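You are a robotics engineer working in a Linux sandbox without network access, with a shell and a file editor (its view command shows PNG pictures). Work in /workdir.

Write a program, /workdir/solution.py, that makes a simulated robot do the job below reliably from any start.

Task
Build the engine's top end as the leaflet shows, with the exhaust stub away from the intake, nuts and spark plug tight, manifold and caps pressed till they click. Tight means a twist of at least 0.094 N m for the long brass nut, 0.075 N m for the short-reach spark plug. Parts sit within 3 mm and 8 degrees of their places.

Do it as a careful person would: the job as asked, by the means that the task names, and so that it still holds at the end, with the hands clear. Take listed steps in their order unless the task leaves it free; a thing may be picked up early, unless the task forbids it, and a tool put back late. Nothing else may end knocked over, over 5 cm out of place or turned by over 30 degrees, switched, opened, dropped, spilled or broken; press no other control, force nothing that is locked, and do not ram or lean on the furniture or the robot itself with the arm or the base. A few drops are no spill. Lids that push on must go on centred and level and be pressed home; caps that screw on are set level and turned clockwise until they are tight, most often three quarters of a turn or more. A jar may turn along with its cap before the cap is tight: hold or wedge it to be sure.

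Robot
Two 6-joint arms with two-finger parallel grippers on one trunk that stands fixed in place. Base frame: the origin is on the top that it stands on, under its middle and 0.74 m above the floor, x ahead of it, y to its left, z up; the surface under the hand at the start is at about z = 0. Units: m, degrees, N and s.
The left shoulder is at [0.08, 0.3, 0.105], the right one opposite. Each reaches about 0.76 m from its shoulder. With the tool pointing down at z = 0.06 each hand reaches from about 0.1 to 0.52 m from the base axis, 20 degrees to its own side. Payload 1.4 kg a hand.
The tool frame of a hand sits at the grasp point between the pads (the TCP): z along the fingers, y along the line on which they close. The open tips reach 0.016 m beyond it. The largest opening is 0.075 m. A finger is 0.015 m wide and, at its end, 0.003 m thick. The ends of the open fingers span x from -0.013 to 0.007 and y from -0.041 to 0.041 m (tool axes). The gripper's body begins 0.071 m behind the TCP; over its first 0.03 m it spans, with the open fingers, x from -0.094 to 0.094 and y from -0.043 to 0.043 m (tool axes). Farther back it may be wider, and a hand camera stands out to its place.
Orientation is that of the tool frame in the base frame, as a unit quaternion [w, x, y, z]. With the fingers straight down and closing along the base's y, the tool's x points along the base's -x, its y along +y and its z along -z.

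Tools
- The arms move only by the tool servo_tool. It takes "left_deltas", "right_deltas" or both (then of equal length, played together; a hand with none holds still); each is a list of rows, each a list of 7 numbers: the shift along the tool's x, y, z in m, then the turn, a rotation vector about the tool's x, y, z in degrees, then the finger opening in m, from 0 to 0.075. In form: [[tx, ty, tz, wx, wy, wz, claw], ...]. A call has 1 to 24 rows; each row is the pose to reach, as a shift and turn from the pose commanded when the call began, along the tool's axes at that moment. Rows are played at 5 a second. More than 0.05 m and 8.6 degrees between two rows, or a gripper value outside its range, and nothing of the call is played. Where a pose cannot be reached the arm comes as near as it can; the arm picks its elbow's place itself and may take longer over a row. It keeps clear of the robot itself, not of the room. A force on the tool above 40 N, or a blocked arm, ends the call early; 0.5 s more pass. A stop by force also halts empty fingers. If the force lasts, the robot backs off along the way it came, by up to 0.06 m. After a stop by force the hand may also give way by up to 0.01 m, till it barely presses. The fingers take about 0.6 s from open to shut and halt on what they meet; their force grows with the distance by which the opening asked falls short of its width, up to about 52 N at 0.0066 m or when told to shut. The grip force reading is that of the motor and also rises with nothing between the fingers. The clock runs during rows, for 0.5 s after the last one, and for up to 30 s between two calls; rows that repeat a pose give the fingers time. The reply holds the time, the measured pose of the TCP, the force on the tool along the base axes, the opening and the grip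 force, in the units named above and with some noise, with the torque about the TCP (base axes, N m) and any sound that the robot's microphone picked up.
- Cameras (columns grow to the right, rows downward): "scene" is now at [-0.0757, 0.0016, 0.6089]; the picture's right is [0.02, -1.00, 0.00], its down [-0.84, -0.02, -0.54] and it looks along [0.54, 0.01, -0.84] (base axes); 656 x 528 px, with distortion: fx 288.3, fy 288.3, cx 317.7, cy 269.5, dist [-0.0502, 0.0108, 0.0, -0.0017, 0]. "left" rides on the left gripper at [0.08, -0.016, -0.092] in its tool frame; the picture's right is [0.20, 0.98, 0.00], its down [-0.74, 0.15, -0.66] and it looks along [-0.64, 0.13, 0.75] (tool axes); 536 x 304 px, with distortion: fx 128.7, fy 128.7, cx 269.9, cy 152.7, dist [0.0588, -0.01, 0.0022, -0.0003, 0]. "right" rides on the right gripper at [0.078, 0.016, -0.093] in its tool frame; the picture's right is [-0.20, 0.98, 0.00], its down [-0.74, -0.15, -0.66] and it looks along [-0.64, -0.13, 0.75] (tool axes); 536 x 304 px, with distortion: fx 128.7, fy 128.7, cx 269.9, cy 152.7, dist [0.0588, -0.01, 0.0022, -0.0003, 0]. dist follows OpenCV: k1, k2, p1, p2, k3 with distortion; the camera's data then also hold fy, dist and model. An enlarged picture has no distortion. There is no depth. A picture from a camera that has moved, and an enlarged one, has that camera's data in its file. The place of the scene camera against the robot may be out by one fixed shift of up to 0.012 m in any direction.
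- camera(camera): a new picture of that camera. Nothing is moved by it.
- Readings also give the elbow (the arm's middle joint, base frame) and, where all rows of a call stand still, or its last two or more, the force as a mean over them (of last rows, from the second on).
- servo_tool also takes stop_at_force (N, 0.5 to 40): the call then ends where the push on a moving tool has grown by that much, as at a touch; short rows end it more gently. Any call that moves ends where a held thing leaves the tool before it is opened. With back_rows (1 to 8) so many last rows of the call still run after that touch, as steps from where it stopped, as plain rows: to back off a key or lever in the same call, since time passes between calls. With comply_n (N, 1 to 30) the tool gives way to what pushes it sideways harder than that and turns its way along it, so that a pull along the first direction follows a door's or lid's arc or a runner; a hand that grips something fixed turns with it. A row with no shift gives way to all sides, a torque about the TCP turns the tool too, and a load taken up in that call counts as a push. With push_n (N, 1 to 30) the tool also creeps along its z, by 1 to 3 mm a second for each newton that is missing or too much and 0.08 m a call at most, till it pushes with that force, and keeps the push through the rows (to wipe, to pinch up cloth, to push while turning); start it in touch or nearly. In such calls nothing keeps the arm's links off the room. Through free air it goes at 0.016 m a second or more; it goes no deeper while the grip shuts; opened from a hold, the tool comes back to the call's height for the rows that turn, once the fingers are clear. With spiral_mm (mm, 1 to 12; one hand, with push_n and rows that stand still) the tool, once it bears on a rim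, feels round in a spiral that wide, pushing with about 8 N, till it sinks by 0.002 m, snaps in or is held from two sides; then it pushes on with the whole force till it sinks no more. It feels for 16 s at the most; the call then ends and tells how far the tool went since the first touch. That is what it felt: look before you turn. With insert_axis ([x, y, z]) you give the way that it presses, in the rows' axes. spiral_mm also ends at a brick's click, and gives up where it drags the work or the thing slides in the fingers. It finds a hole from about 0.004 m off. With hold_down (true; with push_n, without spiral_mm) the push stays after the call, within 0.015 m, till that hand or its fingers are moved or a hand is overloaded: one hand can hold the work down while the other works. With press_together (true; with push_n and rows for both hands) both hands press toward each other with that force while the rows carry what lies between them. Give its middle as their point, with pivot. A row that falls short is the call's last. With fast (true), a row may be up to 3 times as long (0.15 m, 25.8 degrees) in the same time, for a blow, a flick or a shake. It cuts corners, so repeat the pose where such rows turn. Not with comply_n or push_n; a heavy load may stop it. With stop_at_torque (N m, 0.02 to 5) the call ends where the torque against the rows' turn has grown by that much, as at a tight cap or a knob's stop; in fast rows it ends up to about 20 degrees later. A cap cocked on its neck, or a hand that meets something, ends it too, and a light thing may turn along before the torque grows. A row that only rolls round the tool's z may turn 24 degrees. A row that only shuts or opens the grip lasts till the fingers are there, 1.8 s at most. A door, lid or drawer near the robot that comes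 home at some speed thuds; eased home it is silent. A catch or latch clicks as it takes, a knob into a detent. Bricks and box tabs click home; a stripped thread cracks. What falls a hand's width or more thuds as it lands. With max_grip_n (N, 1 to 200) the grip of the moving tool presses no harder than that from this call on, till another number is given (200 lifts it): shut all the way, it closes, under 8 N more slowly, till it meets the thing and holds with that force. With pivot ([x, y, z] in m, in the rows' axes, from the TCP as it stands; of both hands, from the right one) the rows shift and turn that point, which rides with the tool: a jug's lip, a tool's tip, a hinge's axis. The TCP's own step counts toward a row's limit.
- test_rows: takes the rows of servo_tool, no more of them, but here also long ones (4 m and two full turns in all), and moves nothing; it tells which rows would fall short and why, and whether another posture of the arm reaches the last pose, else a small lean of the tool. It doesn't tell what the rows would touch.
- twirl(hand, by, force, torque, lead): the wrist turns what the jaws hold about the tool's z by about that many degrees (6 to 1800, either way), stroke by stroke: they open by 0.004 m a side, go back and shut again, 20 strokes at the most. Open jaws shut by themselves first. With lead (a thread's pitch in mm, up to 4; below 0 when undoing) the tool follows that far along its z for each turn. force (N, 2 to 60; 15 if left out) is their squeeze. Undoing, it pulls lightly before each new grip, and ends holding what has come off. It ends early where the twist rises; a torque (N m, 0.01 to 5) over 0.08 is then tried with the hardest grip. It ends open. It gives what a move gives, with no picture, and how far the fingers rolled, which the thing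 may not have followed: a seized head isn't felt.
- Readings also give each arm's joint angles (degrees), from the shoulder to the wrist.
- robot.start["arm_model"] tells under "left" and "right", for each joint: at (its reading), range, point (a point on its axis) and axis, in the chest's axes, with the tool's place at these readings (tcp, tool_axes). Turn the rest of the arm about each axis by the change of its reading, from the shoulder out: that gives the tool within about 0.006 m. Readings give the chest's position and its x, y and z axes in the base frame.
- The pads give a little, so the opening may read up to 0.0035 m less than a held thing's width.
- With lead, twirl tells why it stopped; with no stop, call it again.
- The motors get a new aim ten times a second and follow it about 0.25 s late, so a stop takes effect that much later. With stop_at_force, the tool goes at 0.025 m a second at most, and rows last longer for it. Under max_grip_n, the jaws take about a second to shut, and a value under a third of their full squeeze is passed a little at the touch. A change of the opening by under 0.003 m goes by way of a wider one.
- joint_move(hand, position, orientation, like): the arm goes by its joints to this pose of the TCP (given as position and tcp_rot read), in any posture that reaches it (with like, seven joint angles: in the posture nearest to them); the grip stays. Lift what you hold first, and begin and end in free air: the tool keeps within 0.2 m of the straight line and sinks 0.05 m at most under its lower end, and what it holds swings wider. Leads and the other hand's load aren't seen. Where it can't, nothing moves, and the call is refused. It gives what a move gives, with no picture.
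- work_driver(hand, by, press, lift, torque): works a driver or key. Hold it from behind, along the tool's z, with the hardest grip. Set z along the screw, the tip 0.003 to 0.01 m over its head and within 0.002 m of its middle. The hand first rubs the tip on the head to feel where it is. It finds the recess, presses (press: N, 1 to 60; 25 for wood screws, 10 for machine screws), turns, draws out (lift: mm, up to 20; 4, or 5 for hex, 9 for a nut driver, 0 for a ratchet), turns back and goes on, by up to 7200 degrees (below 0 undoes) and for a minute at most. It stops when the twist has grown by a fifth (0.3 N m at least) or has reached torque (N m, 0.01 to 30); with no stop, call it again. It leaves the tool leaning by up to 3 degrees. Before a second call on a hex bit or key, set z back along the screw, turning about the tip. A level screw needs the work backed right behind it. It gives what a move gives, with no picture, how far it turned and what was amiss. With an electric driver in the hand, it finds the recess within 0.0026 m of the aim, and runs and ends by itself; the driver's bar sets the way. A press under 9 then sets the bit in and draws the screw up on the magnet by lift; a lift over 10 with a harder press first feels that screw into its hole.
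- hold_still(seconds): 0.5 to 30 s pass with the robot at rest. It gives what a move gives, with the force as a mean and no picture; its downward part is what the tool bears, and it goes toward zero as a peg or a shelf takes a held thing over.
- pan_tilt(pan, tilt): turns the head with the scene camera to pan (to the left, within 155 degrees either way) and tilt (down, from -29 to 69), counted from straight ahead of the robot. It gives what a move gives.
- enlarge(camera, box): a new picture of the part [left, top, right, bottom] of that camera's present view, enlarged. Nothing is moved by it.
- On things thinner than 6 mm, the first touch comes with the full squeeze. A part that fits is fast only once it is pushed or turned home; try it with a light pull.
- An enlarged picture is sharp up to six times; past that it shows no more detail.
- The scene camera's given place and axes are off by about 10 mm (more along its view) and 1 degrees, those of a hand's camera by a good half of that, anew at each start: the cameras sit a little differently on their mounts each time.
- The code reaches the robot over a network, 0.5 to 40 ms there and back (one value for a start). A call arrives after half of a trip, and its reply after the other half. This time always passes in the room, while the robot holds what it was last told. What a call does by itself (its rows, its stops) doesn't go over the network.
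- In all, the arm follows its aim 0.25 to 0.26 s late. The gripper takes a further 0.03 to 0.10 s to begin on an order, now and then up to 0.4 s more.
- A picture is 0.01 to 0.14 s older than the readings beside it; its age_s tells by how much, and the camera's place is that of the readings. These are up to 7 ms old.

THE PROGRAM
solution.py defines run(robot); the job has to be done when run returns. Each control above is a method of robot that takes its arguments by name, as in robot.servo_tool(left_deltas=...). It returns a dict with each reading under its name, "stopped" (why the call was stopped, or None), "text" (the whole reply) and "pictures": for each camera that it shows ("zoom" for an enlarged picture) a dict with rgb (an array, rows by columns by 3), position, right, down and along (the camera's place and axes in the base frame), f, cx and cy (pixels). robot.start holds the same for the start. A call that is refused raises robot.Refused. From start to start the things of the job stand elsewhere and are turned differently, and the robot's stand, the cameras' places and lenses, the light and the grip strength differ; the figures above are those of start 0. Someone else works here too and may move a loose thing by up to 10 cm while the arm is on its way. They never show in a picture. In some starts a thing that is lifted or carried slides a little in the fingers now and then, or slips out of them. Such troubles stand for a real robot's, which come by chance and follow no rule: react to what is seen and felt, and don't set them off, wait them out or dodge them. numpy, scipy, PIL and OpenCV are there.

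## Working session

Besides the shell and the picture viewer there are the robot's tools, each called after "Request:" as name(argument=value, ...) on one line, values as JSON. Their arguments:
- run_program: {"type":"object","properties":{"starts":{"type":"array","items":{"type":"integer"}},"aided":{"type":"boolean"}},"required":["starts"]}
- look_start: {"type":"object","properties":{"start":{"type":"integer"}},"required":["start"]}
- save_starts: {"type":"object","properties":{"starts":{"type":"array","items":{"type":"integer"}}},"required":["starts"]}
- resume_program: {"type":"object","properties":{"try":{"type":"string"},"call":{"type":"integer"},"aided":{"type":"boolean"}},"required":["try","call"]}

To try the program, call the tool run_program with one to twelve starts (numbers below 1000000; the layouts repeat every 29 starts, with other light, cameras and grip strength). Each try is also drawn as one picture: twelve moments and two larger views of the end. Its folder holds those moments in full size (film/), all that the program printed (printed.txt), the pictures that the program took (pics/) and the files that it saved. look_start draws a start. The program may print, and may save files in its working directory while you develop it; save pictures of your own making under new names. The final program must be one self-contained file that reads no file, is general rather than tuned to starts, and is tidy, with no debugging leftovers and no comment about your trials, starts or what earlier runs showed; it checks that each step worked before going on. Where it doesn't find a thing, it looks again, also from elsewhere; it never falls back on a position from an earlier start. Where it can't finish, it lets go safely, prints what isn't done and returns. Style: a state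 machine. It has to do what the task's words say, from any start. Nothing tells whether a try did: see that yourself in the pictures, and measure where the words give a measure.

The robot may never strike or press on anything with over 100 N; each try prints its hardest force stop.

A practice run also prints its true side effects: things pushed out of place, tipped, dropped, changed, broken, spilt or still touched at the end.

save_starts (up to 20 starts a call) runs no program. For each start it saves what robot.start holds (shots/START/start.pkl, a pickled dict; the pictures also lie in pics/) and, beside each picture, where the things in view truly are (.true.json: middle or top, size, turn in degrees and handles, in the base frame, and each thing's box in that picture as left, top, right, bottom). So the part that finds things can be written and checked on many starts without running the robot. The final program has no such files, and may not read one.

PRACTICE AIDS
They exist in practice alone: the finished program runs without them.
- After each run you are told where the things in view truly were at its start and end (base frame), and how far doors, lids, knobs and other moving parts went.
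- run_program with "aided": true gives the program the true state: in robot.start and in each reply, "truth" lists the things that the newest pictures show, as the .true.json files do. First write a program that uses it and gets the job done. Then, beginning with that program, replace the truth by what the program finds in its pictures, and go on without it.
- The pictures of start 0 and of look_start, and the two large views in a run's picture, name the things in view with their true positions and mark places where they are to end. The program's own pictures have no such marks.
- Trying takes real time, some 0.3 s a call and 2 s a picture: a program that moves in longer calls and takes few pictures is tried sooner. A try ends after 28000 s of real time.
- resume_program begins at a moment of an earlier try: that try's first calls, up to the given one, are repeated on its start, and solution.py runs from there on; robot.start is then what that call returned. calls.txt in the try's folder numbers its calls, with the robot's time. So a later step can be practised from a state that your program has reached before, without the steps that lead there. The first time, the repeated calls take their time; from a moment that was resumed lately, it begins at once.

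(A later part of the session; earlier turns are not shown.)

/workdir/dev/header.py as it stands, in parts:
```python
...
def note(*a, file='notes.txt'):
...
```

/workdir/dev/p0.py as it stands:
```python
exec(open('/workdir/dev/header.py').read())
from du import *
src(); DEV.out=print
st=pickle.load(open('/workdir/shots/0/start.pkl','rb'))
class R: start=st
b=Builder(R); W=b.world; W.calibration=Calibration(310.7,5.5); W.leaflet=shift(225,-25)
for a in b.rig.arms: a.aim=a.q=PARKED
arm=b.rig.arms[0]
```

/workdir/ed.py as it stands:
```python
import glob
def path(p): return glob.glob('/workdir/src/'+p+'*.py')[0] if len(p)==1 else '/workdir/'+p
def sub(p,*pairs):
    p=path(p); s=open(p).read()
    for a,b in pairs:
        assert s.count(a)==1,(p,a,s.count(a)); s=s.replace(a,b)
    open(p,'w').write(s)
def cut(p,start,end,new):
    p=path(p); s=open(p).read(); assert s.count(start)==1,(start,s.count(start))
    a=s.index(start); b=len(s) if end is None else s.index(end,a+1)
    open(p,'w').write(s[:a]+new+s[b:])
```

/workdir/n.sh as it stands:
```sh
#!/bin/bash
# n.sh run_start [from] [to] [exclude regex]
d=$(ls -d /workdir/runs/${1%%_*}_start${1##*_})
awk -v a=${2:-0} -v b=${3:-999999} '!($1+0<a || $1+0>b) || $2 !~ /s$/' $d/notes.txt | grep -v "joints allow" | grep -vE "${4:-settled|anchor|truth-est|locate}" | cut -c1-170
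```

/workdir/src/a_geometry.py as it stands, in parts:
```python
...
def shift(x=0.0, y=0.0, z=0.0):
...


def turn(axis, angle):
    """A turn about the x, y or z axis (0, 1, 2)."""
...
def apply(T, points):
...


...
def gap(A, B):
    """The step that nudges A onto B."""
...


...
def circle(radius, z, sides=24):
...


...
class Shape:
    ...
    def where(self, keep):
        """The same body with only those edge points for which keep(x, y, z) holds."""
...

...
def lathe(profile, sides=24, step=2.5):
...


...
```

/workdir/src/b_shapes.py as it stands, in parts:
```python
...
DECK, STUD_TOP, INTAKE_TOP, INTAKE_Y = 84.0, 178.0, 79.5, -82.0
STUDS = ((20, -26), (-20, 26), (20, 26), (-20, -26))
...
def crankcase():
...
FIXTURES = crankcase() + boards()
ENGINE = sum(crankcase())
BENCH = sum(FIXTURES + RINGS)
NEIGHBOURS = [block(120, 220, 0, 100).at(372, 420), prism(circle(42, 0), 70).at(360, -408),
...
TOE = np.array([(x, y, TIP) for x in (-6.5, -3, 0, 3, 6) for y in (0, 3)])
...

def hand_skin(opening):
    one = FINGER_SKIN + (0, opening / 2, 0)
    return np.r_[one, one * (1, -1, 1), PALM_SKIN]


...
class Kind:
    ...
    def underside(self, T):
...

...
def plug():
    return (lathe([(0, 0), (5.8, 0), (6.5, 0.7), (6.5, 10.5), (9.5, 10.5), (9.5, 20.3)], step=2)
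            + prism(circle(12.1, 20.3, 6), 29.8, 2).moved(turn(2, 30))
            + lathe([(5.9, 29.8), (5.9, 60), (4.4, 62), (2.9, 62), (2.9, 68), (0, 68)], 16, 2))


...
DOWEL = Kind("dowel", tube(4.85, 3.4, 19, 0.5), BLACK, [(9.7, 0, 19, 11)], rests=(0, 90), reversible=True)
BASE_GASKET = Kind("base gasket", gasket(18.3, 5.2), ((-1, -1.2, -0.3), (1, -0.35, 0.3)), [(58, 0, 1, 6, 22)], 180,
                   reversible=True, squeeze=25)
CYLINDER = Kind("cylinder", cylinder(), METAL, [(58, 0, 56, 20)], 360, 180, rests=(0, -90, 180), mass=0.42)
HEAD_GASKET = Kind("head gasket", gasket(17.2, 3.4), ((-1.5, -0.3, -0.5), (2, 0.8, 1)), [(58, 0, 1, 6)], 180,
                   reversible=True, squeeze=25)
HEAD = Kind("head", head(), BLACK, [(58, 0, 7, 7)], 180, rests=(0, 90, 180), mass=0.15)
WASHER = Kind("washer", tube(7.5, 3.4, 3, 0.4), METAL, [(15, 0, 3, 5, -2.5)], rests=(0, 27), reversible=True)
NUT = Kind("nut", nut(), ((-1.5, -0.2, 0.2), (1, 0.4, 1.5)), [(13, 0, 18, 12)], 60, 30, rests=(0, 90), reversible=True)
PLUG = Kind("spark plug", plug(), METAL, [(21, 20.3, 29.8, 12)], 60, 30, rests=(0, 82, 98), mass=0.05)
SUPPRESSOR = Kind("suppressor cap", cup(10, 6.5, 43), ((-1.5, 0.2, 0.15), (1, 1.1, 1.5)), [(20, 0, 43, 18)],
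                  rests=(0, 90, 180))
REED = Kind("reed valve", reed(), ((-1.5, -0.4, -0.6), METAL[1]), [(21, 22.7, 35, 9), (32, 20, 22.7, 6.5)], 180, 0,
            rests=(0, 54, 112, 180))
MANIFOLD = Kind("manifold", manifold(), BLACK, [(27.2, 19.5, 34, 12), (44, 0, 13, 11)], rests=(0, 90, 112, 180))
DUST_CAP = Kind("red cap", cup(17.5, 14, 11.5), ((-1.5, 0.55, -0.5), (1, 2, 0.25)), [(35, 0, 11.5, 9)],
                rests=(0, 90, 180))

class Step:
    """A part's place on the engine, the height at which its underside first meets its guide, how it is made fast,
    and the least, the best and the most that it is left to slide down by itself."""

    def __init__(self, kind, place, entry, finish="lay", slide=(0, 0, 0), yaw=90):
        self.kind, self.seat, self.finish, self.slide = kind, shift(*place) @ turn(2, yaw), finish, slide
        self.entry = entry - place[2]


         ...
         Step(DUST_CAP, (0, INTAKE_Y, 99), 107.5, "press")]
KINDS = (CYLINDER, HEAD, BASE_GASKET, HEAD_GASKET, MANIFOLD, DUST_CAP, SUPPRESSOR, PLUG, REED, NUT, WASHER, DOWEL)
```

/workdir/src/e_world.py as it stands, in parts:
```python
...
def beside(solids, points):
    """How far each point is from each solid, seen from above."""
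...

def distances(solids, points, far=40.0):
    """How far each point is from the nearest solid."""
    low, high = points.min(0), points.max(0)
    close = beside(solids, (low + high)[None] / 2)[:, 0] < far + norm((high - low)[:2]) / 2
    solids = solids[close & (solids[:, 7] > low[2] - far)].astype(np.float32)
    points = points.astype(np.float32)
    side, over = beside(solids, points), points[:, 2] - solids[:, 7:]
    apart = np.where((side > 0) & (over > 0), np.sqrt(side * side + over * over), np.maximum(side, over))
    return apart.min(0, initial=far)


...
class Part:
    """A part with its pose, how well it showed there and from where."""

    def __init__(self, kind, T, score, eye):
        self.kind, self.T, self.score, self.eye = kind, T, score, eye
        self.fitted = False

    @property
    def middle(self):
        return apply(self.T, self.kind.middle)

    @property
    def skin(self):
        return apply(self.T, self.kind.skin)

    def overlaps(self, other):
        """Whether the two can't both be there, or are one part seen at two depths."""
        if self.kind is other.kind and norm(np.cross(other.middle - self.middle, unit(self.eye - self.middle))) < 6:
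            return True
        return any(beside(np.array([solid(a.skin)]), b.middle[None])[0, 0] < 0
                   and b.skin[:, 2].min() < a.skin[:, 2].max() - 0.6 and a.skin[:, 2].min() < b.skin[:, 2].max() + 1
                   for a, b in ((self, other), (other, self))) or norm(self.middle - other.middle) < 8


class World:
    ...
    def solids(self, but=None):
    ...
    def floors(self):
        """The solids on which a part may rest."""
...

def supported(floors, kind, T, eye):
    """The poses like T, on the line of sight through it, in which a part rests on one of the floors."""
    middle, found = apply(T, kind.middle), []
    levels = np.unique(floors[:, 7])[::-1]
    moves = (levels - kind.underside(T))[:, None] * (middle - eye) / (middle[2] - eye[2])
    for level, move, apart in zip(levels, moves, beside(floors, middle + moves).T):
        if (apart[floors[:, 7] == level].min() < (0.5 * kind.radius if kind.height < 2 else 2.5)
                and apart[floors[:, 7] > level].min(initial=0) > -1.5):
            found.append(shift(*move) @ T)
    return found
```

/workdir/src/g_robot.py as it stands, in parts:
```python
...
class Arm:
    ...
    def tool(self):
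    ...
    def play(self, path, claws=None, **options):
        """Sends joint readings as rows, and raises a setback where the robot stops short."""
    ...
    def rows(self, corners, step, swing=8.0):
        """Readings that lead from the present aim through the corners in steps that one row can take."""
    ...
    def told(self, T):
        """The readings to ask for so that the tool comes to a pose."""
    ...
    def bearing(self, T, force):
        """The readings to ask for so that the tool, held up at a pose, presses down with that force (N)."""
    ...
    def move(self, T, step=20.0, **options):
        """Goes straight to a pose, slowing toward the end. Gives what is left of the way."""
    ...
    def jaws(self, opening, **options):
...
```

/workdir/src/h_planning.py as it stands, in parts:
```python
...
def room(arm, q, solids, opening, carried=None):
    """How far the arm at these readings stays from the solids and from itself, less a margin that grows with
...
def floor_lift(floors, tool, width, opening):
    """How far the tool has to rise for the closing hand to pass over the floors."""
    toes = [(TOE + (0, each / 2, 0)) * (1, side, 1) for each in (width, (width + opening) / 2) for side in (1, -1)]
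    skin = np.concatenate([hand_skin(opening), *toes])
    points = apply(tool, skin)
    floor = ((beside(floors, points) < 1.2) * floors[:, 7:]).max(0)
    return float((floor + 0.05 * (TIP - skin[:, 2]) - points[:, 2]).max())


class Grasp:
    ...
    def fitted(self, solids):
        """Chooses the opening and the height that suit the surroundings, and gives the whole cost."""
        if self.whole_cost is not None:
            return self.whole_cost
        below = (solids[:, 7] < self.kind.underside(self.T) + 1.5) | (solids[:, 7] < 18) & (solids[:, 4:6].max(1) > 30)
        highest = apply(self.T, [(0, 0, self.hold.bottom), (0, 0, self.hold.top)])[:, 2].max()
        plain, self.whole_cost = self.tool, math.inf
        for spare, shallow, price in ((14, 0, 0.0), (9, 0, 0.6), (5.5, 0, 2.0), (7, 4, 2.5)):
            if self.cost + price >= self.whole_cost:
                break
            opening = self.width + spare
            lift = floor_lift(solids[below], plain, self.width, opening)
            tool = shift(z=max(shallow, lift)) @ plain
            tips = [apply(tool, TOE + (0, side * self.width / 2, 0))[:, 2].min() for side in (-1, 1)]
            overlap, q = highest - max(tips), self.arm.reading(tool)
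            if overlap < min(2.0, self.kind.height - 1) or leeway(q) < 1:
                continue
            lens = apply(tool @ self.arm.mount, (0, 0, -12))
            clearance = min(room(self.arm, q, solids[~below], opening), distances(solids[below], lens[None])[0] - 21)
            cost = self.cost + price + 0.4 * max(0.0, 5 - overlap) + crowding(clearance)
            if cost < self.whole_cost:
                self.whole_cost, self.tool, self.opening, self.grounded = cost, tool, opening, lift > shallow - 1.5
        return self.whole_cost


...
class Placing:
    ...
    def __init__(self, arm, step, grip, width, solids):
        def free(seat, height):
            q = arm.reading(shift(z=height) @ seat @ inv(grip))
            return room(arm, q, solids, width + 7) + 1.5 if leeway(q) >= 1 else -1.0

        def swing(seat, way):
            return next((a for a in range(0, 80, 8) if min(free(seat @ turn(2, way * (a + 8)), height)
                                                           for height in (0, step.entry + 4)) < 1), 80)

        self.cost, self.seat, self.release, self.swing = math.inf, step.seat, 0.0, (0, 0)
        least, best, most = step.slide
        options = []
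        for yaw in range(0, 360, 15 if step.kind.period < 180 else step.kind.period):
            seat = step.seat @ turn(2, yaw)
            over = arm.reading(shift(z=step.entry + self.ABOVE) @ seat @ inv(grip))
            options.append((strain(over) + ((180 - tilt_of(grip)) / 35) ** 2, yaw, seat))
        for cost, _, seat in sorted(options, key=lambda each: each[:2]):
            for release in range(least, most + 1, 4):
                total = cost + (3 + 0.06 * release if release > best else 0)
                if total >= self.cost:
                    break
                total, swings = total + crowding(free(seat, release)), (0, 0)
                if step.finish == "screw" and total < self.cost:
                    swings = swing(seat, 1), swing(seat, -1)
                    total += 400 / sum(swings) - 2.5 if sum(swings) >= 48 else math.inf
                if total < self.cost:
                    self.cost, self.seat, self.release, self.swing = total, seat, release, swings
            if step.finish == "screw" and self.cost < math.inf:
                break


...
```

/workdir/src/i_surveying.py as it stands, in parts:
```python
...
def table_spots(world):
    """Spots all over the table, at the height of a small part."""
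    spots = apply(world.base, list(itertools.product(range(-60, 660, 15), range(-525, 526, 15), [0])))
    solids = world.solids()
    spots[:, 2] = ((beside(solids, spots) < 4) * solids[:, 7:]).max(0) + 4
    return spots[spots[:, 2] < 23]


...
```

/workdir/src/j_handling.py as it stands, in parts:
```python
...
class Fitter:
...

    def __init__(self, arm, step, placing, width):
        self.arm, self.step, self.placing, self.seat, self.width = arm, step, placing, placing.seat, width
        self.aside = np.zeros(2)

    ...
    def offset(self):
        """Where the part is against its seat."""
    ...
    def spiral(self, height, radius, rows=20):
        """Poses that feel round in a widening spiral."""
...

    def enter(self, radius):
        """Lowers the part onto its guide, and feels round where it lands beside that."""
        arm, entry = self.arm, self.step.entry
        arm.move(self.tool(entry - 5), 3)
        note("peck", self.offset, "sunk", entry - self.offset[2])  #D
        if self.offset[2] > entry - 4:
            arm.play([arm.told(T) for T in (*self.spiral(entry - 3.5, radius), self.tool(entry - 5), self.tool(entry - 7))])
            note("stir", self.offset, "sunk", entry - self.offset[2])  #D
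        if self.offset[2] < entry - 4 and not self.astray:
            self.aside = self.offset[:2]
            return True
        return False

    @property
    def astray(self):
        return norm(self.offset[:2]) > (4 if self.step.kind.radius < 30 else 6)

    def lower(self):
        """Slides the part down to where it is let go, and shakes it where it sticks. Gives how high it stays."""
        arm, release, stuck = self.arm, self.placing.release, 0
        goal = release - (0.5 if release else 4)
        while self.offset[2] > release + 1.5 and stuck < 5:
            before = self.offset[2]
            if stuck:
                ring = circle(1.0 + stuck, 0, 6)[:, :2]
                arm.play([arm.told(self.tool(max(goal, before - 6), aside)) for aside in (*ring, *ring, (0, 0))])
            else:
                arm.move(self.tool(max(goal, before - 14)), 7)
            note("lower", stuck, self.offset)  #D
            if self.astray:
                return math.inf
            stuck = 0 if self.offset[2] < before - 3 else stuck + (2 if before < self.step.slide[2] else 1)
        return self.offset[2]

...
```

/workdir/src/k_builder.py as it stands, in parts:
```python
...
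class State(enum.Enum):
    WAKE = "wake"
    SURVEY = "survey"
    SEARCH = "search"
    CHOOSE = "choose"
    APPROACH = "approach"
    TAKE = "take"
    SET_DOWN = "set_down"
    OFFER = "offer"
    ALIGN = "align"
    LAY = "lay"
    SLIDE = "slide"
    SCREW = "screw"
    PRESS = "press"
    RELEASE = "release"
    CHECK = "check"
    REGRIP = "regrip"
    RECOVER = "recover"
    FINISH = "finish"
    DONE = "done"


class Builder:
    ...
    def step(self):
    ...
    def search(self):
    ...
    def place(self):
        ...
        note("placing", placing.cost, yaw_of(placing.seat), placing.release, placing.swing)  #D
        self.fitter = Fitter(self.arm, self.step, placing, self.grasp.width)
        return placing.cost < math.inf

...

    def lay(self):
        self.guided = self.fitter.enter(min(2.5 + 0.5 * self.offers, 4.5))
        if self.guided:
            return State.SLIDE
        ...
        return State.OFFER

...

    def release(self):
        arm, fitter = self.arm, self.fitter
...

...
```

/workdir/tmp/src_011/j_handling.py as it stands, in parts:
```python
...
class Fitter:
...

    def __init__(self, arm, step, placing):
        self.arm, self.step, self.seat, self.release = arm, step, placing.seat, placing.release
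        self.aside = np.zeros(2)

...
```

```bash
cd /workdir && ./n.sh 013_6 408 432 "anchor|^ |^Trace|==" | cut -c1-150; n=$(grep "== SCREW" runs/013_start12/notes.txt | cut -d' ' -f1); ./n.sh 013_12 $((n-3)) $((n+14)) "anchor|^ |^Trace|==" | cut -c1-150; head -1 runs/014_start6/log.txt | grep -o "^[0-9]* [0-9]*s\|wall.*"; tail -1 runs/014_start6/log.txt | grep -o "^[0-9]* [0-9]*s\|wall.*"
```

```text
411 529s inspect 0.69 [0.62 0.72 0.74] [0.21 0.03 0.20 0.05 -0.53 -0.25]
411 529s    truth-est [-0.16 0.64 0.29] z [185.0 203.0] tilt 1 yaw 136.00
411 529s placing 1.15 45.00 0 (56, 64)
414 532s settled 3 [0.52 -0.80 -0.04] trim [1.84 -0.88 3.54]
415 533s on [-2.37 -0.85 8.91] lag 0.20 dq [0.37 -0.36 -0.31 -0.31 0.03 0.34] w 12.30 M 0.00
416 535s back [-1.40 -1.18 8.39] lag 0.03 dq [0.47 -0.93 0.64 -0.87 -0.14 0.39] w 12.60 M -0.05
417 539s stroke 0 [0.23 0.24 5.55] lag 0.20 dq [0.18 -0.52 0.65 -1.20 0.48 -0.06] w 12.60 M 0.02
418 540s pull [0.79 0.20 6.08] lag 0.08 dq [0.20 1.26 0.99 0.69 0.30 0.10] w 12.60 M -0.03
419 540s push [0.84 -0.06 4.99] lag -0.04 dq [0.25 -0.21 0.26 -0.60 -0.21 0.33] w 12.60 M 0.03
424 544s check nut 0.72 [0.64 0.78] [0.53 0.11 5.87 0.65 -0.63 -6.15] home 0.47
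424 544s    truth-est [-0.60 0.48 0.13] z [175.0 193.0] tilt 0 yaw 71.00
426 547s regrip [0.05 2.26 8.79] lag 0.50 dq [0.55 -0.24 0.59 -0.64 -0.25 0.14] w 12.30 M -0.03
427 551s stroke 1 [2.95 -0.74 8.12] lag 0.25 dq [0.13 -0.77 0.59 -1.52 -0.13 -0.27] w 12.30 M 0.11
432 554s check nut 0.71 [0.48 0.81] [0.77 0.62 4.77 0.05 0.36 -3.63] home 0.47
432 554s    truth-est [-0.99 -0.12 1.23] z [175.0 193.0] tilt 0 yaw -49.00
263 372s inspect 0.38 [0.36 0.33 0.41] [-0.42 -0.47 -0.07 -28.8 -1.62 -52.8]
263 372s    truth-est [-0.26 0.64 -0.69] z [172.0 240.0] tilt 0 yaw 149.00
263 372s placing 2.35 -120.00 0 (40, 56)
265 374s settled 2 [-0.23 0.54 -1.24] trim [-0.94 0.98 -1.50]
266 375s on [-1.77 -1.74 9.51] lag -0.00 dq [-0.05 -0.88 -0.68 -0.72 -0.07 -0.13] w 19.40 M -0.01
267 377s back [-0.10 0.12 4.10] lag -1.36 dq [-0.15 -0.56 0.17 -1.53 -0.29 1.25] w 22.30 M -0.31
268 380s stroke 0 [1.00 -0.38 3.58] lag -0.02 dq [-0.23 -0.74 -0.78 -0.72 -0.19 -0.30] w 22.00 M 0.08
269 381s pull [2.28 0.35 7.16] lag -0.12 dq [-0.21 0.85 0.56 1.22 0.58 -0.23] w 22.00 M 0.06
270 382s push [0.68 -0.83 4.23] lag -0.06 dq [-0.23 -0.65 -0.28 -0.45 -0.39 -0.21] w 22.00 M -0.04
275 385s check spark plug 0.44 [0.46 0.42] [-0.80 0.08 4.49 0.01 0.23 -6.44] home 0.32
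275 385s    truth-est [-0.50 0.25 -1.02] z [159.0 227.0] tilt 0 yaw 83.00
277 389s regrip [-0.95 2.24 6.92] lag 0.13 dq [0.12 -0.01 -0.41 0.24 -0.25 0.04] w 22.30 M 0.01
278 392s stroke 1 [1.34 0.30 5.88] lag -0.27 dq [-0.24 -1.14 0.08 -1.46 -0.15 -0.03] w 21.20 M 0.12
TimeoutError: dev limit

553 715s
wall 1031 cpu 0
637 821s
wall 1414 cpu 1
```

```bash
cd /workdir && cat > dev/rt.py <<'E'
import sys,re,numpy as np
for run in sys.argv[1:]:
    L=[l for l in open(f'runs/{run}/log.txt') if 'wall' in l]
    d=np.array([(int(l.split()[0]),float(l.split()[1][:-1]),int(re.search(r'wall (\d+)',l).group(1)),int(re.search(r'cpu (\d+)',l).group(1)),int(l.split()[4])) for l in L],float)
    d=np.c_[d,np.arange(len(d))][::8]; D=np.diff(d,axis=0)
    A=np.c_[D[:,5],D[:,0]-D[:,5],D[:,1],D[:,3],D[:,4]]
    from scipy.optimize import nnls
    print(run,'per call, per picture, per sim s, per cpu s, per row',nnls(A,D[:,2])[0].round(2),'totals',A.sum(0),D[:,2].sum())
E
python3 dev/rt.py 014_start6 013_start6 013_start12 013_start0 011_start0
```

```text
014_start6 per call, per picture, per sim s, per cpu s, per row [0.   4.69 3.17 1.45 0.  ] totals [ 72.   8. 101.   1.   0.] 359.0
013_start6 per call, per picture, per sim s, per cpu s, per row [0.26 1.08 0.8  2.93 0.06] totals [376. 171. 711.  99.  -3.] 1141.0
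013_start12 per call, per picture, per sim s, per cpu s, per row [1.64 1.81 1.21 1.02 0.22] totals [320. 142. 620. 100.   2.] 1636.0
013_start0 per call, per picture, per sim s, per cpu s, per row [0.99 2.67 0.06 2.63 0.31] totals [264. 134. 550. 108.   7.] 937.0
011_start0 per call, per picture, per sim s, per cpu s, per row [0.   0.   2.64 0.   0.83] totals [168.  56. 300.  21.  -2.] 758.0
```

```bash
cd /workdir && n=$(grep "== PRESS" runs/013_start12/notes.txt | head -1 | cut -d' ' -f1); ./n.sh 013_12 $((n-3)) $((n+24)) "anchor|^ |^Trace|==" | cut -c1-130; cat dev/p1.py; grep -n "== OFFER spark" runs/013_start12/notes.txt; ls marks/013_start12/02[56]*
```

```text
444 595s inspect 0.59 [0.67 0.68 0.40] [0.15 0.88 -0.76 -0.25 -0.02 0.14]
444 595s placing 1.04 75.00 0 (0, 0)
447 598s settled 3 [-0.12 0.25 0.69] trim [-1.45 -0.30 0.21]
448 600s press 6 0 [-3.36 -5.40 26.2 -2.31 1.92 -0.16]
449 601s press 6 0 [-3.64 -4.70 24.8 -0.74 0.73 -0.05]
450 602s press 10 0 [-4.74 -4.66 23.7 -0.91 0.75 -0.05]
451 607s press 4 3 [-3.67 -3.92 25.6 -0.41 0.45 0.06]
452 608s press 10 0 [-4.18 -4.04 24.6 -0.67 0.82 0.12]
453 612s press 14 1 [-5.41 -5.36 22.8 -0.88 1.09 -0.20]
454 614s press 19 0 [-6.59 -5.80 20.0 -1.12 1.39 0.15]
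456 618s placing 1.04 75.00 0 (0, 0)
459 618s inspect 0.59 [0.68 0.67 0.45] [0.05 -0.30 -0.24 0.01 -0.22 -0.07]
459 618s placing 1.03 75.00 0 (0, 0)
462 621s settled 3 [0.35 -0.07 -2.30] trim [-0.53 0.45 -2.21]
463 622s press 6 0 [-3.73 -4.87 26.1 -2.38 1.91 -0.01]
464 624s press 6 0 [-3.69 -4.65 24.8 -0.56 0.67 -0.01]
465 625s press 10 0 [-4.60 -4.64 23.5 -0.64 0.68 0.08]
466 630s press 4 3 [-3.32 -3.62 25.5 -0.22 0.40 -0.15]
467 631s press 10 0 [-3.80 -3.81 24.4 -0.44 0.65 0.08]
468 635s press 14 1 [-4.76 -4.68 -3.81 -3.87 3.35 0.02]
469 640s !! {'heard': 'snap'}
469 640s press 14 1 [-4.47 -3.75 -6.91 -0.68 1.03 0.11]
470 642s Traceback (most recent call last):
TimeoutError: dev limit

import sys; sys.path.insert(0,'/workdir/dev')
exec(open('/workdir/dev/p0.py').read())
P={DOWEL:(-30,-390,9),BASE_GASKET:(-42,185,17),CYLINDER:(115,118,0),HEAD_GASKET:(-52,285,17),HEAD:(82,408,0),WASHER:(14,252,9),NUT:(117,-118,0),PLUG:(135,-82,0),SUPPRESSOR:(-50,-230,9),REED:(-5,-248,9),MANIFOLD:(120,-200,0),DUST_CAP:(-130,-350,0)}
def show(step,tilt,yaw):
    k=step.kind; part=Part(k,k.resting(*P[k],yaw,tilt),1,None); W.parts.append(part); t=time.time()
    c,g,s=Planner(W,b.rig.arms,step,part,[]).plan(part.T)
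    if s: note(k.name,tilt,yaw,c,g.arm.hand,g.azimuth,g.lean,'stage',s.T[:3,3],tilt_of(s.T),time.time()-t)
    elif g:
        pl=Placing(g.arm,step,inv(g.tool)@g.T,g.width,W.solids(but=part))
        note(k.name,tilt,yaw,c,g.arm.hand,g.azimuth,g.lean,g.opening,g.grounded,pl.cost,pl.release,pl.swing,time.time()-t)
    else: note(k.name,tilt,yaw,'none',time.time()-t)
    W.parts.remove(part); return part
done=set()
for step in STEPS:
    part=show(step,0,90)
    if step.kind not in done and len(sys.argv)>1:
        for tilt in step.kind.rests[1:]: show(step,tilt,40)
    done.add(step.kind)
    part.T=step.seat; part.fitted=True; W.parts.append(part)
330:256 364s == OFFER spark plug
marks/013_start12/0251.jpg
marks/013_start12/0251_TAKE.pkl
marks/013_start12/0256_OFFER.pkl
marks/013_start12/0258.jpg
marks/013_start12/0259.jpg
marks/013_start12/0261.jpg
marks/013_start12/0262.jpg
marks/013_start12/0263.jpg
marks/013_start12/0263_ALIGN.pkl
marks/013_start12/0265_SCREW.pkl
```

```bash
cd /workdir && cat > tmp/e.py <<'E'
from ed import *
sub('b',
('''    return (lathe([(0, 0), (5.8, 0), (6.5, 0.7), (6.5, 10.5), (9.5, 10.5), (9.5, 20.3)], step=2)''',
 '''    return (lathe([(0, 0), (5.5, 0), (6.1, 0.7), (6.1, 11.2), (9.5, 11.2), (9.5, 20.3)], step=2)'''),
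('''lathe([(5.9, 29.8), (5.9, 60), (4.4, 62), (2.9, 62), (2.9, 68), (0, 68)], 16, 2))''',
 '''lathe([(5.8, 29.8), (5.1, 59), (4.2, 60.3), (2.5, 60.3), (2.5, 68), (0, 68)], 16, 2))'''),
('ENGINE = sum(crankcase())\n',''),
('''[(58, 0, 1, 6, 22)], 180,
                   reversible=True''','''[(58, 0, 1, 6, 22)], 180,
                   rests=(0, 11), reversible=True'''),
('''[(58, 0, 1, 6)], 180,
                   reversible=True''','''[(58, 0, 1, 6)], 180,
                   rests=(0, 11), reversible=True'''))
cut('b','class Step:','KINDS = (','''Thread = collections.namedtuple("Thread", "depth pitch tight")
Thread.__doc__ = """How far over its seat a thread takes, its pitch and the twist (N m) at which it is tight."""


class Step:
    """A part's place on the engine, the height at which its underside first meets its guide, and either its thread,
    or that it clicks home, or the least, the best and the most that it is left to slide down by itself."""

    def __init__(self, kind, place, entry, thread=None, clicks=False, slide=(0, 0, 0), yaw=90):
        self.kind, self.seat, self.entry = kind, shift(*place) @ turn(2, yaw), entry - place[2]
        self.thread, self.clicks, self.slide = thread, clicks, slide


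STEPS = [*(Step(DOWEL, (x, y, 79.5), STUD_TOP, slide=(0, 4, 45)) for x, y in STUDS[:2]),
         Step(BASE_GASKET, (0, 0, DECK), STUD_TOP, slide=(7, 11, 35)),
         Step(CYLINDER, (0, 0, 85), STUD_TOP),
         Step(HEAD_GASKET, (0, 0, 141), STUD_TOP, slide=(7, 11, 15)),
         Step(HEAD, (0, 0, 142), STUD_TOP, slide=(0, 0, 4)),
         *(Step(WASHER, (x, y, 166), STUD_TOP, slide=(2, 2, 6)) for x, y in STUDS),
         *(Step(NUT, (x, y, 169), STUD_TOP, Thread(6.0, 1.0, 0.094)) for x, y in STUDS),
         Step(PLUG, (0, 0, 154.8), 166, Thread(5.2, 1.25, 0.075)),
         Step(SUPPRESSOR, (0, 0, 184.5), 222.8, clicks=True),
         Step(REED, (0, INTAKE_Y, 59.5), INTAKE_TOP, slide=(0, 0, 12), yaw=0),
         Step(MANIFOLD, (0, INTAKE_Y, 73.5), 94.5, clicks=True),
         Step(DUST_CAP, (0, INTAKE_Y, 99), 107.5, clicks=True)]
''')
E
PYTHONPATH=. python3 tmp/e.py; grep -n "finish" src/[c-k]*.py | cut -c1-150
```

```text
src/h_planning.py:190:                if step.finish == "screw" and total < self.cost:
src/h_planning.py:195:            if step.finish == "screw" and self.cost < math.inf:
src/k_builder.py:23:    FINISH = "finish"
src/k_builder.py:212:        return State(self.step.finish)
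src/k_builder.py:255:        if height > step.slide[1] + 2.5 or not self.fast or step.finish == "press" and not self.fitter.clicked:
src/k_builder.py:277:        return State.SLIDE if self.step.finish == "lay" and height < self.step.entry - 3 else State(self.step.finish)
src/k_builder.py:300:    def finish(self):
```

```bash
cd /workdir && cat > tmp/e.py <<'E'
from ed import *
# ---- fitter
cut('j','    def enter(self, radius):','    @property\n    def astray','''    def enter(self, radius):
        """Lowers the part onto its guide, and feels round where it lands beside that."""
        arm, entry, thread = self.arm, self.step.entry, self.step.thread
        inside = entry - (0.55 * (entry - thread.depth) if thread else 4)
        arm.move(self.tool(entry - 5), 3)
        note("peck", self.offset, "sunk", entry - self.offset[2])  #D
        if self.offset[2] > inside:
            arm.play([arm.told(T) for T in (*self.spiral(entry - 3.5, radius), self.tool(entry - 5), self.tool(entry - 7))])
            note("stir", self.offset, "sunk", entry - self.offset[2])  #D
        if self.offset[2] < inside and not self.astray:
            self.aside = self.offset[:2]
            return True
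        return False

''')
cut('j','    def lower(self):',None,'''    def lower(self, goal, enough):
        """Slides the part toward a height till it is low enough, and shakes it where it sticks. Gives its height."""
        arm, stuck = self.arm, 0
        while self.offset[2] > enough and stuck < 5:
            before = self.offset[2]
            if stuck:
                ring = circle(1.0 + stuck, 0, 6)[:, :2]
                arm.play([arm.told(self.tool(max(goal, before - 6), aside)) for aside in (*ring, *ring, (0, 0))])
            else:
                arm.move(self.tool(max(goal, before - 14)), 7)
            note("lower", stuck, self.offset)  #D
            if self.astray:
                return math.inf
            stuck = 0 if self.offset[2] < before - 3 else stuck + (2 if before < self.step.slide[2] else 1)
        return self.offset[2]

    # -- parts that click

    @property
    def clicked(self):
        sounds = [sound for sound in self.arm.rig.heard if sound in ("snap", "click", "pop")]
        return bool(sounds) and sounds[-1] != "pop"

    def press(self):
        """Presses ever harder till the part clicks, and rubs it round on the way."""
        arm = self.arm
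        for force, radius in ((6, 0), (10, 0), (14, 0), (4, 3), (12, 0), (15, 1.5), (20, 0)):
            if not self.clicked:
                poses = self.spiral(self.offset[2], radius, 14) if radius else [self.tool(self.offset[2] - 1)]
                arm.play(arm.rows([arm.bearing(T, force) for T in poses], 6, 3))
                note("press", force, radius, self.offset)  #D
        arm.play(arm.rows([arm.told(self.tool(self.offset[2]))], 10, 4))
        return self.clicked

    # -- parts that screw

    @property
    def stroke(self):
        """The yaws from and to which the hand turns, where possible a whole number of flats apart."""
        back, forth = self.placing.swing
        slack = (back + forth) % 60 if back + forth > 120 else 0
        return back - slack / 2, slack / 2 - forth

    def arc(self, height, start, end, step, push=0.0):
        yaws = np.linspace(start, end, 1 + math.ceil(abs(end - start) / step + 1e-3))[1:]
        return [self.arm.bearing(self.tool(height, yaw=yaw), push) for yaw in yaws]

    def engage(self):
        """Turns the part onto its thread, and tries with a light pull whether it has taken."""
        arm, end = self.arm, self.stroke[1]
        arm.play(self.arc(self.offset[2], 0, end, 7.5, 3), max_grip_n=25)
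        height = self.offset[2]
        arm.play([arm.told(self.tool(height + lift, yaw=end)) for lift in (3, 6, 6)])
        note("pull", height, self.offset, arm.opening)  #D
        taken = self.offset[2] < min(height + 3.5, self.step.thread.depth + 4.5)
        arm.play([arm.told(self.tool(self.offset[2] if taken else self.step.entry + 6, yaw=end))])
        return taken

    def swing_back(self, height, yaw, turning=(), **options):
        """After the rows that turn, opens the fingers and takes them back to the start of a stroke."""
        arm, start = self.arm, self.stroke[0]
        path = [*turning, turning[-1] if turning else arm.aim, *self.arc(height, yaw, start, 21)]
        arm.play(path, [0] * len(turning) + [self.placing.opening] * (len(path) - len(turning)), fast=True, **options)
        left = gap(arm.tool, self.tool(height, yaw=start))[:3]
        arm.trim = np.clip(arm.trim + 0.5 * left, -8, 8)
        note("swung", height, left, arm.trim)  #D

    def run_down(self, height):
        """Spins the part down from a height, with a grip so light that it slips round it on the seat."""
        (start, end), pitch = self.stroke, self.step.thread.pitch
        self.swing_back(height, self.offset[5])
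        while height > -0.1 * pitch:
            height -= pitch * (start - end) / 360
            turning = self.arc(height, start, end, 18)
            self.swing_back(height, end, [self.arm.aim, *turning, turning[-1]], max_grip_n=9)

    def tighten(self):
        """One stroke with the squeeze under which the part's corners force the fingers apart at twice the twist
        that is asked for. Gives whether they did."""
        arm, (start, end), flats = self.arm, self.stroke, self.step.kind.holds[0].width
        arm.jaws(0, max_grip_n=2.1 * self.step.thread.tight / (0.65 * flats / 1000))
        narrowest = arm.opening
        for yaw in np.arange(start, end + 11, -12):
            arm.play(self.arc(0, yaw, yaw - 12, 7))
            note("tighten", arm.opening, "lag", self.offset[5] - yaw + 12, "Mz", arm.rig.readings[arm.hand + "_ft_torque"][2], self.offset[:3])  #D
            narrowest = min(narrowest, arm.opening)
            if arm.opening > narrowest + 0.06 * flats and narrowest > flats - 3:
                return True
        self.swing_back(0, end)
        return False
''')
sub('j',('''    def __init__(self, arm, step, placing, width):
        self.arm, self.step, self.placing, self.seat, self.width = arm, step, placing, placing.seat, width''','''    def __init__(self, arm, step, placing):
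        self.arm, self.step, self.placing, self.seat = arm, step, placing, placing.seat'''))
# ---- placing
sub('h',('''            return room(arm, q, solids, width + 7) + 1.5''','''            return room(arm, q, solids, self.opening) + 1.5'''),
('''range(0, 80, 8) if min(free(seat @ turn(2, way * (a + 8)), height)
                                                           for height in (0, step.entry + 4)) < 1), 80)''',
'''range(0, 100, 10) if min(free(seat @ turn(2, way * (a + 10)), height)
                                                             for height in (0, step.entry + 4)) < 1), 100)'''),
('''        least, best, most = step.slide
''','''        self.opening = 7 + (1.155 * step.kind.holds[0].width if step.thread else width)
        least, best, most = step.slide
'''),
('if step.finish == "screw" and total','if step.thread and total'),('if step.finish == "screw" and self','if step.thread and self'),
('400 / sum(swings) - 2.5 if sum(swings) >= 48','400 / sum(swings) - 2 if sum(swings) >= 70'),
('''        below = (solids[:, 7] < self.kind.underside(self.T) + 1.5) | (solids[:, 7] < 18) & (solids[:, 4:6].max(1) > 30)
''','''        breadth = solids[:, 4:6].max(1) if self.kind.height < 2 else solids[:, 4:6].min(1)
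        below = (breadth + solids[:, 6] > 16) & (solids[:, 7] < max(18, self.kind.underside(self.T) + 1.5))
'''),
('''            clearance = min(room(self.arm, q, solids[~below], opening), distances(solids[below], lens[None])[0] - 21)
''','''            clearance = min(room(self.arm, q, solids[~below], opening), distances(solids[below], lens[None])[0] - 21,
                            distances(solids[~below], apply(tool, toes(self.width))).min() + 1.5)
'''),
('''                self.whole_cost, self.tool, self.opening, self.grounded = cost, tool, opening, lift > shallow - 1.5
''','''                under = [floor_under(solids[below], apply(tool, toes(opening)), margin) for margin in (-3, 3)]
                self.whole_cost, self.tool, self.opening = cost, tool, opening
                self.grounded = lift > shallow - 1.5 and (np.ptp(under) < 1 or self.kind.height < 2)
'''),
('''    toes = [(TOE + (0, each / 2, 0)) * (1, side, 1) for each in (width, (width + opening) / 2) for side in (1, -1)]
    skin = np.concatenate([hand_skin(opening), *toes])
    points = apply(tool, skin)
    floor = ((beside(floors, points) < 1.2) * floors[:, 7:]).max(0)
    return float((floor + 0.05''','''    skin = np.r_[hand_skin(opening), toes(width), toes((width + opening) / 2)]
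    points = apply(tool, skin)
    return float((floor_under(floors, points, 1.2) + 0.05'''))
sub('b',('''def hand_skin(opening):''','''def toes(opening):
    one = TOE + (0, opening / 2, 0)
    return np.r_[one, one * (1, -1, 1)]


def hand_skin(opening):'''))
sub('e',('''def distances(solids''','''def floor_under(solids, points, margin):
    """The top of the highest solid that comes within a margin of each point, seen from above."""
    return ((beside(solids, points) < margin) * solids[:, 7:]).max(0)


def distances(solids'''),
('''def supported(floors''','''def unrest(solids, kind, T):
    """How deep a part with that pose would be in the solids, or how far one side of it would be from support."""
    points = apply(T, kind.skin)
    apart = distances(solids, points, 10.0)
    sides = circle(1, 0, 8) @ (points - apply(T, kind.middle)).T > -0.1 * kind.radius
    return float(max(-apart.min(), np.where(sides, apart, 10).min(1).max()))


def supported(floors'''))
sub('i',('((beside(solids, spots) < 4) * solids[:, 7:]).max(0) + 4','floor_under(solids, spots, 4) + 4'))
# ---- builder
sub('k',('''    LAY = "lay"
    SLIDE = "slide"
    SCREW = "screw"
''','''    ENTER = "enter"
    SLIDE = "slide"
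    SCREW = "screw"
    TIGHTEN = "tighten"
'''),('placing, self.grasp.width)\n        return','placing)\n        return'),
('''        return State(self.step.finish)

    def lay(self):''','''        return State.PRESS if self.step.clicks else State.ENTER

    def lay(self):'''),
('step.finish == "press" and','step.clicks and'),
('''        return State.SLIDE if self.step.finish == "lay" and height < self.step.entry - 3 else State(self.step.finish)
''','''        if self.step.clicks:
            return State.PRESS
        return State.ENTER if height > self.step.entry - 3.5 else State.SCREW if self.step.thread else State.SLIDE
'''))
cut('k','    def lay(self):','    def release(self):','''    def onward(self, state):
        """That state if the part is on its guide; else the part is lifted to be offered again."""
        if self.guided:
            return state
        self.arm.move(self.fitter.hover, 10)
        return State.OFFER

    def enter(self):
        fitter, thread = self.fitter, self.step.thread
        self.guided = fitter.enter(min(2.5 + 0.5 * self.offers, 4.5))
        self.guided = self.guided and (not thread or fitter.engage())
        return self.onward(State.SCREW if thread else State.SLIDE)

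    def slide(self):
        release = self.fitter.placing.release
        height = self.fitter.lower(release - (0.5 if release else 4), release + 1.5)
        self.guided = self.fast = height < min(self.step.entry - 6, self.step.slide[2] + 20)
        return self.onward(State.RELEASE)

    def screw(self):
        self.fitter.run_down(min(self.fitter.offset[2] + 1.5, self.step.thread.depth))
        return State.TIGHTEN

    def tighten(self):
        self.fast = any(self.fitter.tighten() for _ in range(6))
        return State.RELEASE

    def press(self):
        self.guided = self.fitter.lower(1, 7.5) < 11
        self.guided = self.fast = self.guided and self.fitter.press()
        return self.onward(State.RELEASE)

''')
E
PYTHONPATH=. python3 tmp/e.py; python3 dev/p1.py
```

```text
0 0s dowel 0 90 1.51 right 240 25 23.70 False 0.92 4 (0, 0) 0.27
0 0s dowel 0 90 1.68 right 240 25 23.70 False 1.10 4 (0, 0) 0.30
0 0s base gasket 0 90 3.14 left 180 -40 72 False 1.48 11 (0, 0) 0.04
0 0s cylinder 0 90 1.83 left 180 -30 72 False 0.85 0 (0, 0) 0.02
0 0s head gasket 0 90 1.04 left 180 -20 72 False 0.45 11 (0, 0) 0.02
0 0s head 0 90 1.23 left 0 -20 72 True 0.71 0 (0, 0) 0.02
0 0s washer 0 90 3.34 left 270 -20 29 True 0.69 2 (0, 0) 0.35
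0 0s washer 0 90 3.04 left 270 -15 29 True 0.49 2 (0, 0) 0.37
0 0s washer 0 90 3.31 left 270 -20 29 True 0.63 2 (0, 0) 0.40
0 0s washer 0 90 3.32 left 270 -20 29 True 0.64 2 (0, 0) 0.37
0 0s nut 0 90 2.90 right 300 -30 27 False 2.08 0 (60, 60) 0.28
0 0s nut 0 90 3.21 right 300 -30 27 False 2.39 0 (50, 60) 0.32
0 0s nut 0 90 3.23 right 300 -30 27 False 2.40 0 (60, 50) 0.30
0 0s nut 0 90 2.64 right 300 -30 27 False 1.81 0 (70, 60) 0.33
0 0s spark plug 0 90 2.79 right 300 -25 35 False 2.18 0 (60, 50) 0.30
0 0s suppressor cap 0 90 1.63 right 285 -30 34 False 0.80 0 (0, 0) 0.20
0 0s reed valve 0 90 0.20 right 315 0 35 False 0.18 0 (0, 0) 0.50
0 0s manifold 0 90 0.29 right 285 0 41.20 False 0.17 0 (0, 0) 0.34
0 0s red cap 0 90 0.23 right 210 0 49 False 0.18 0 (0, 0) 0.25
```

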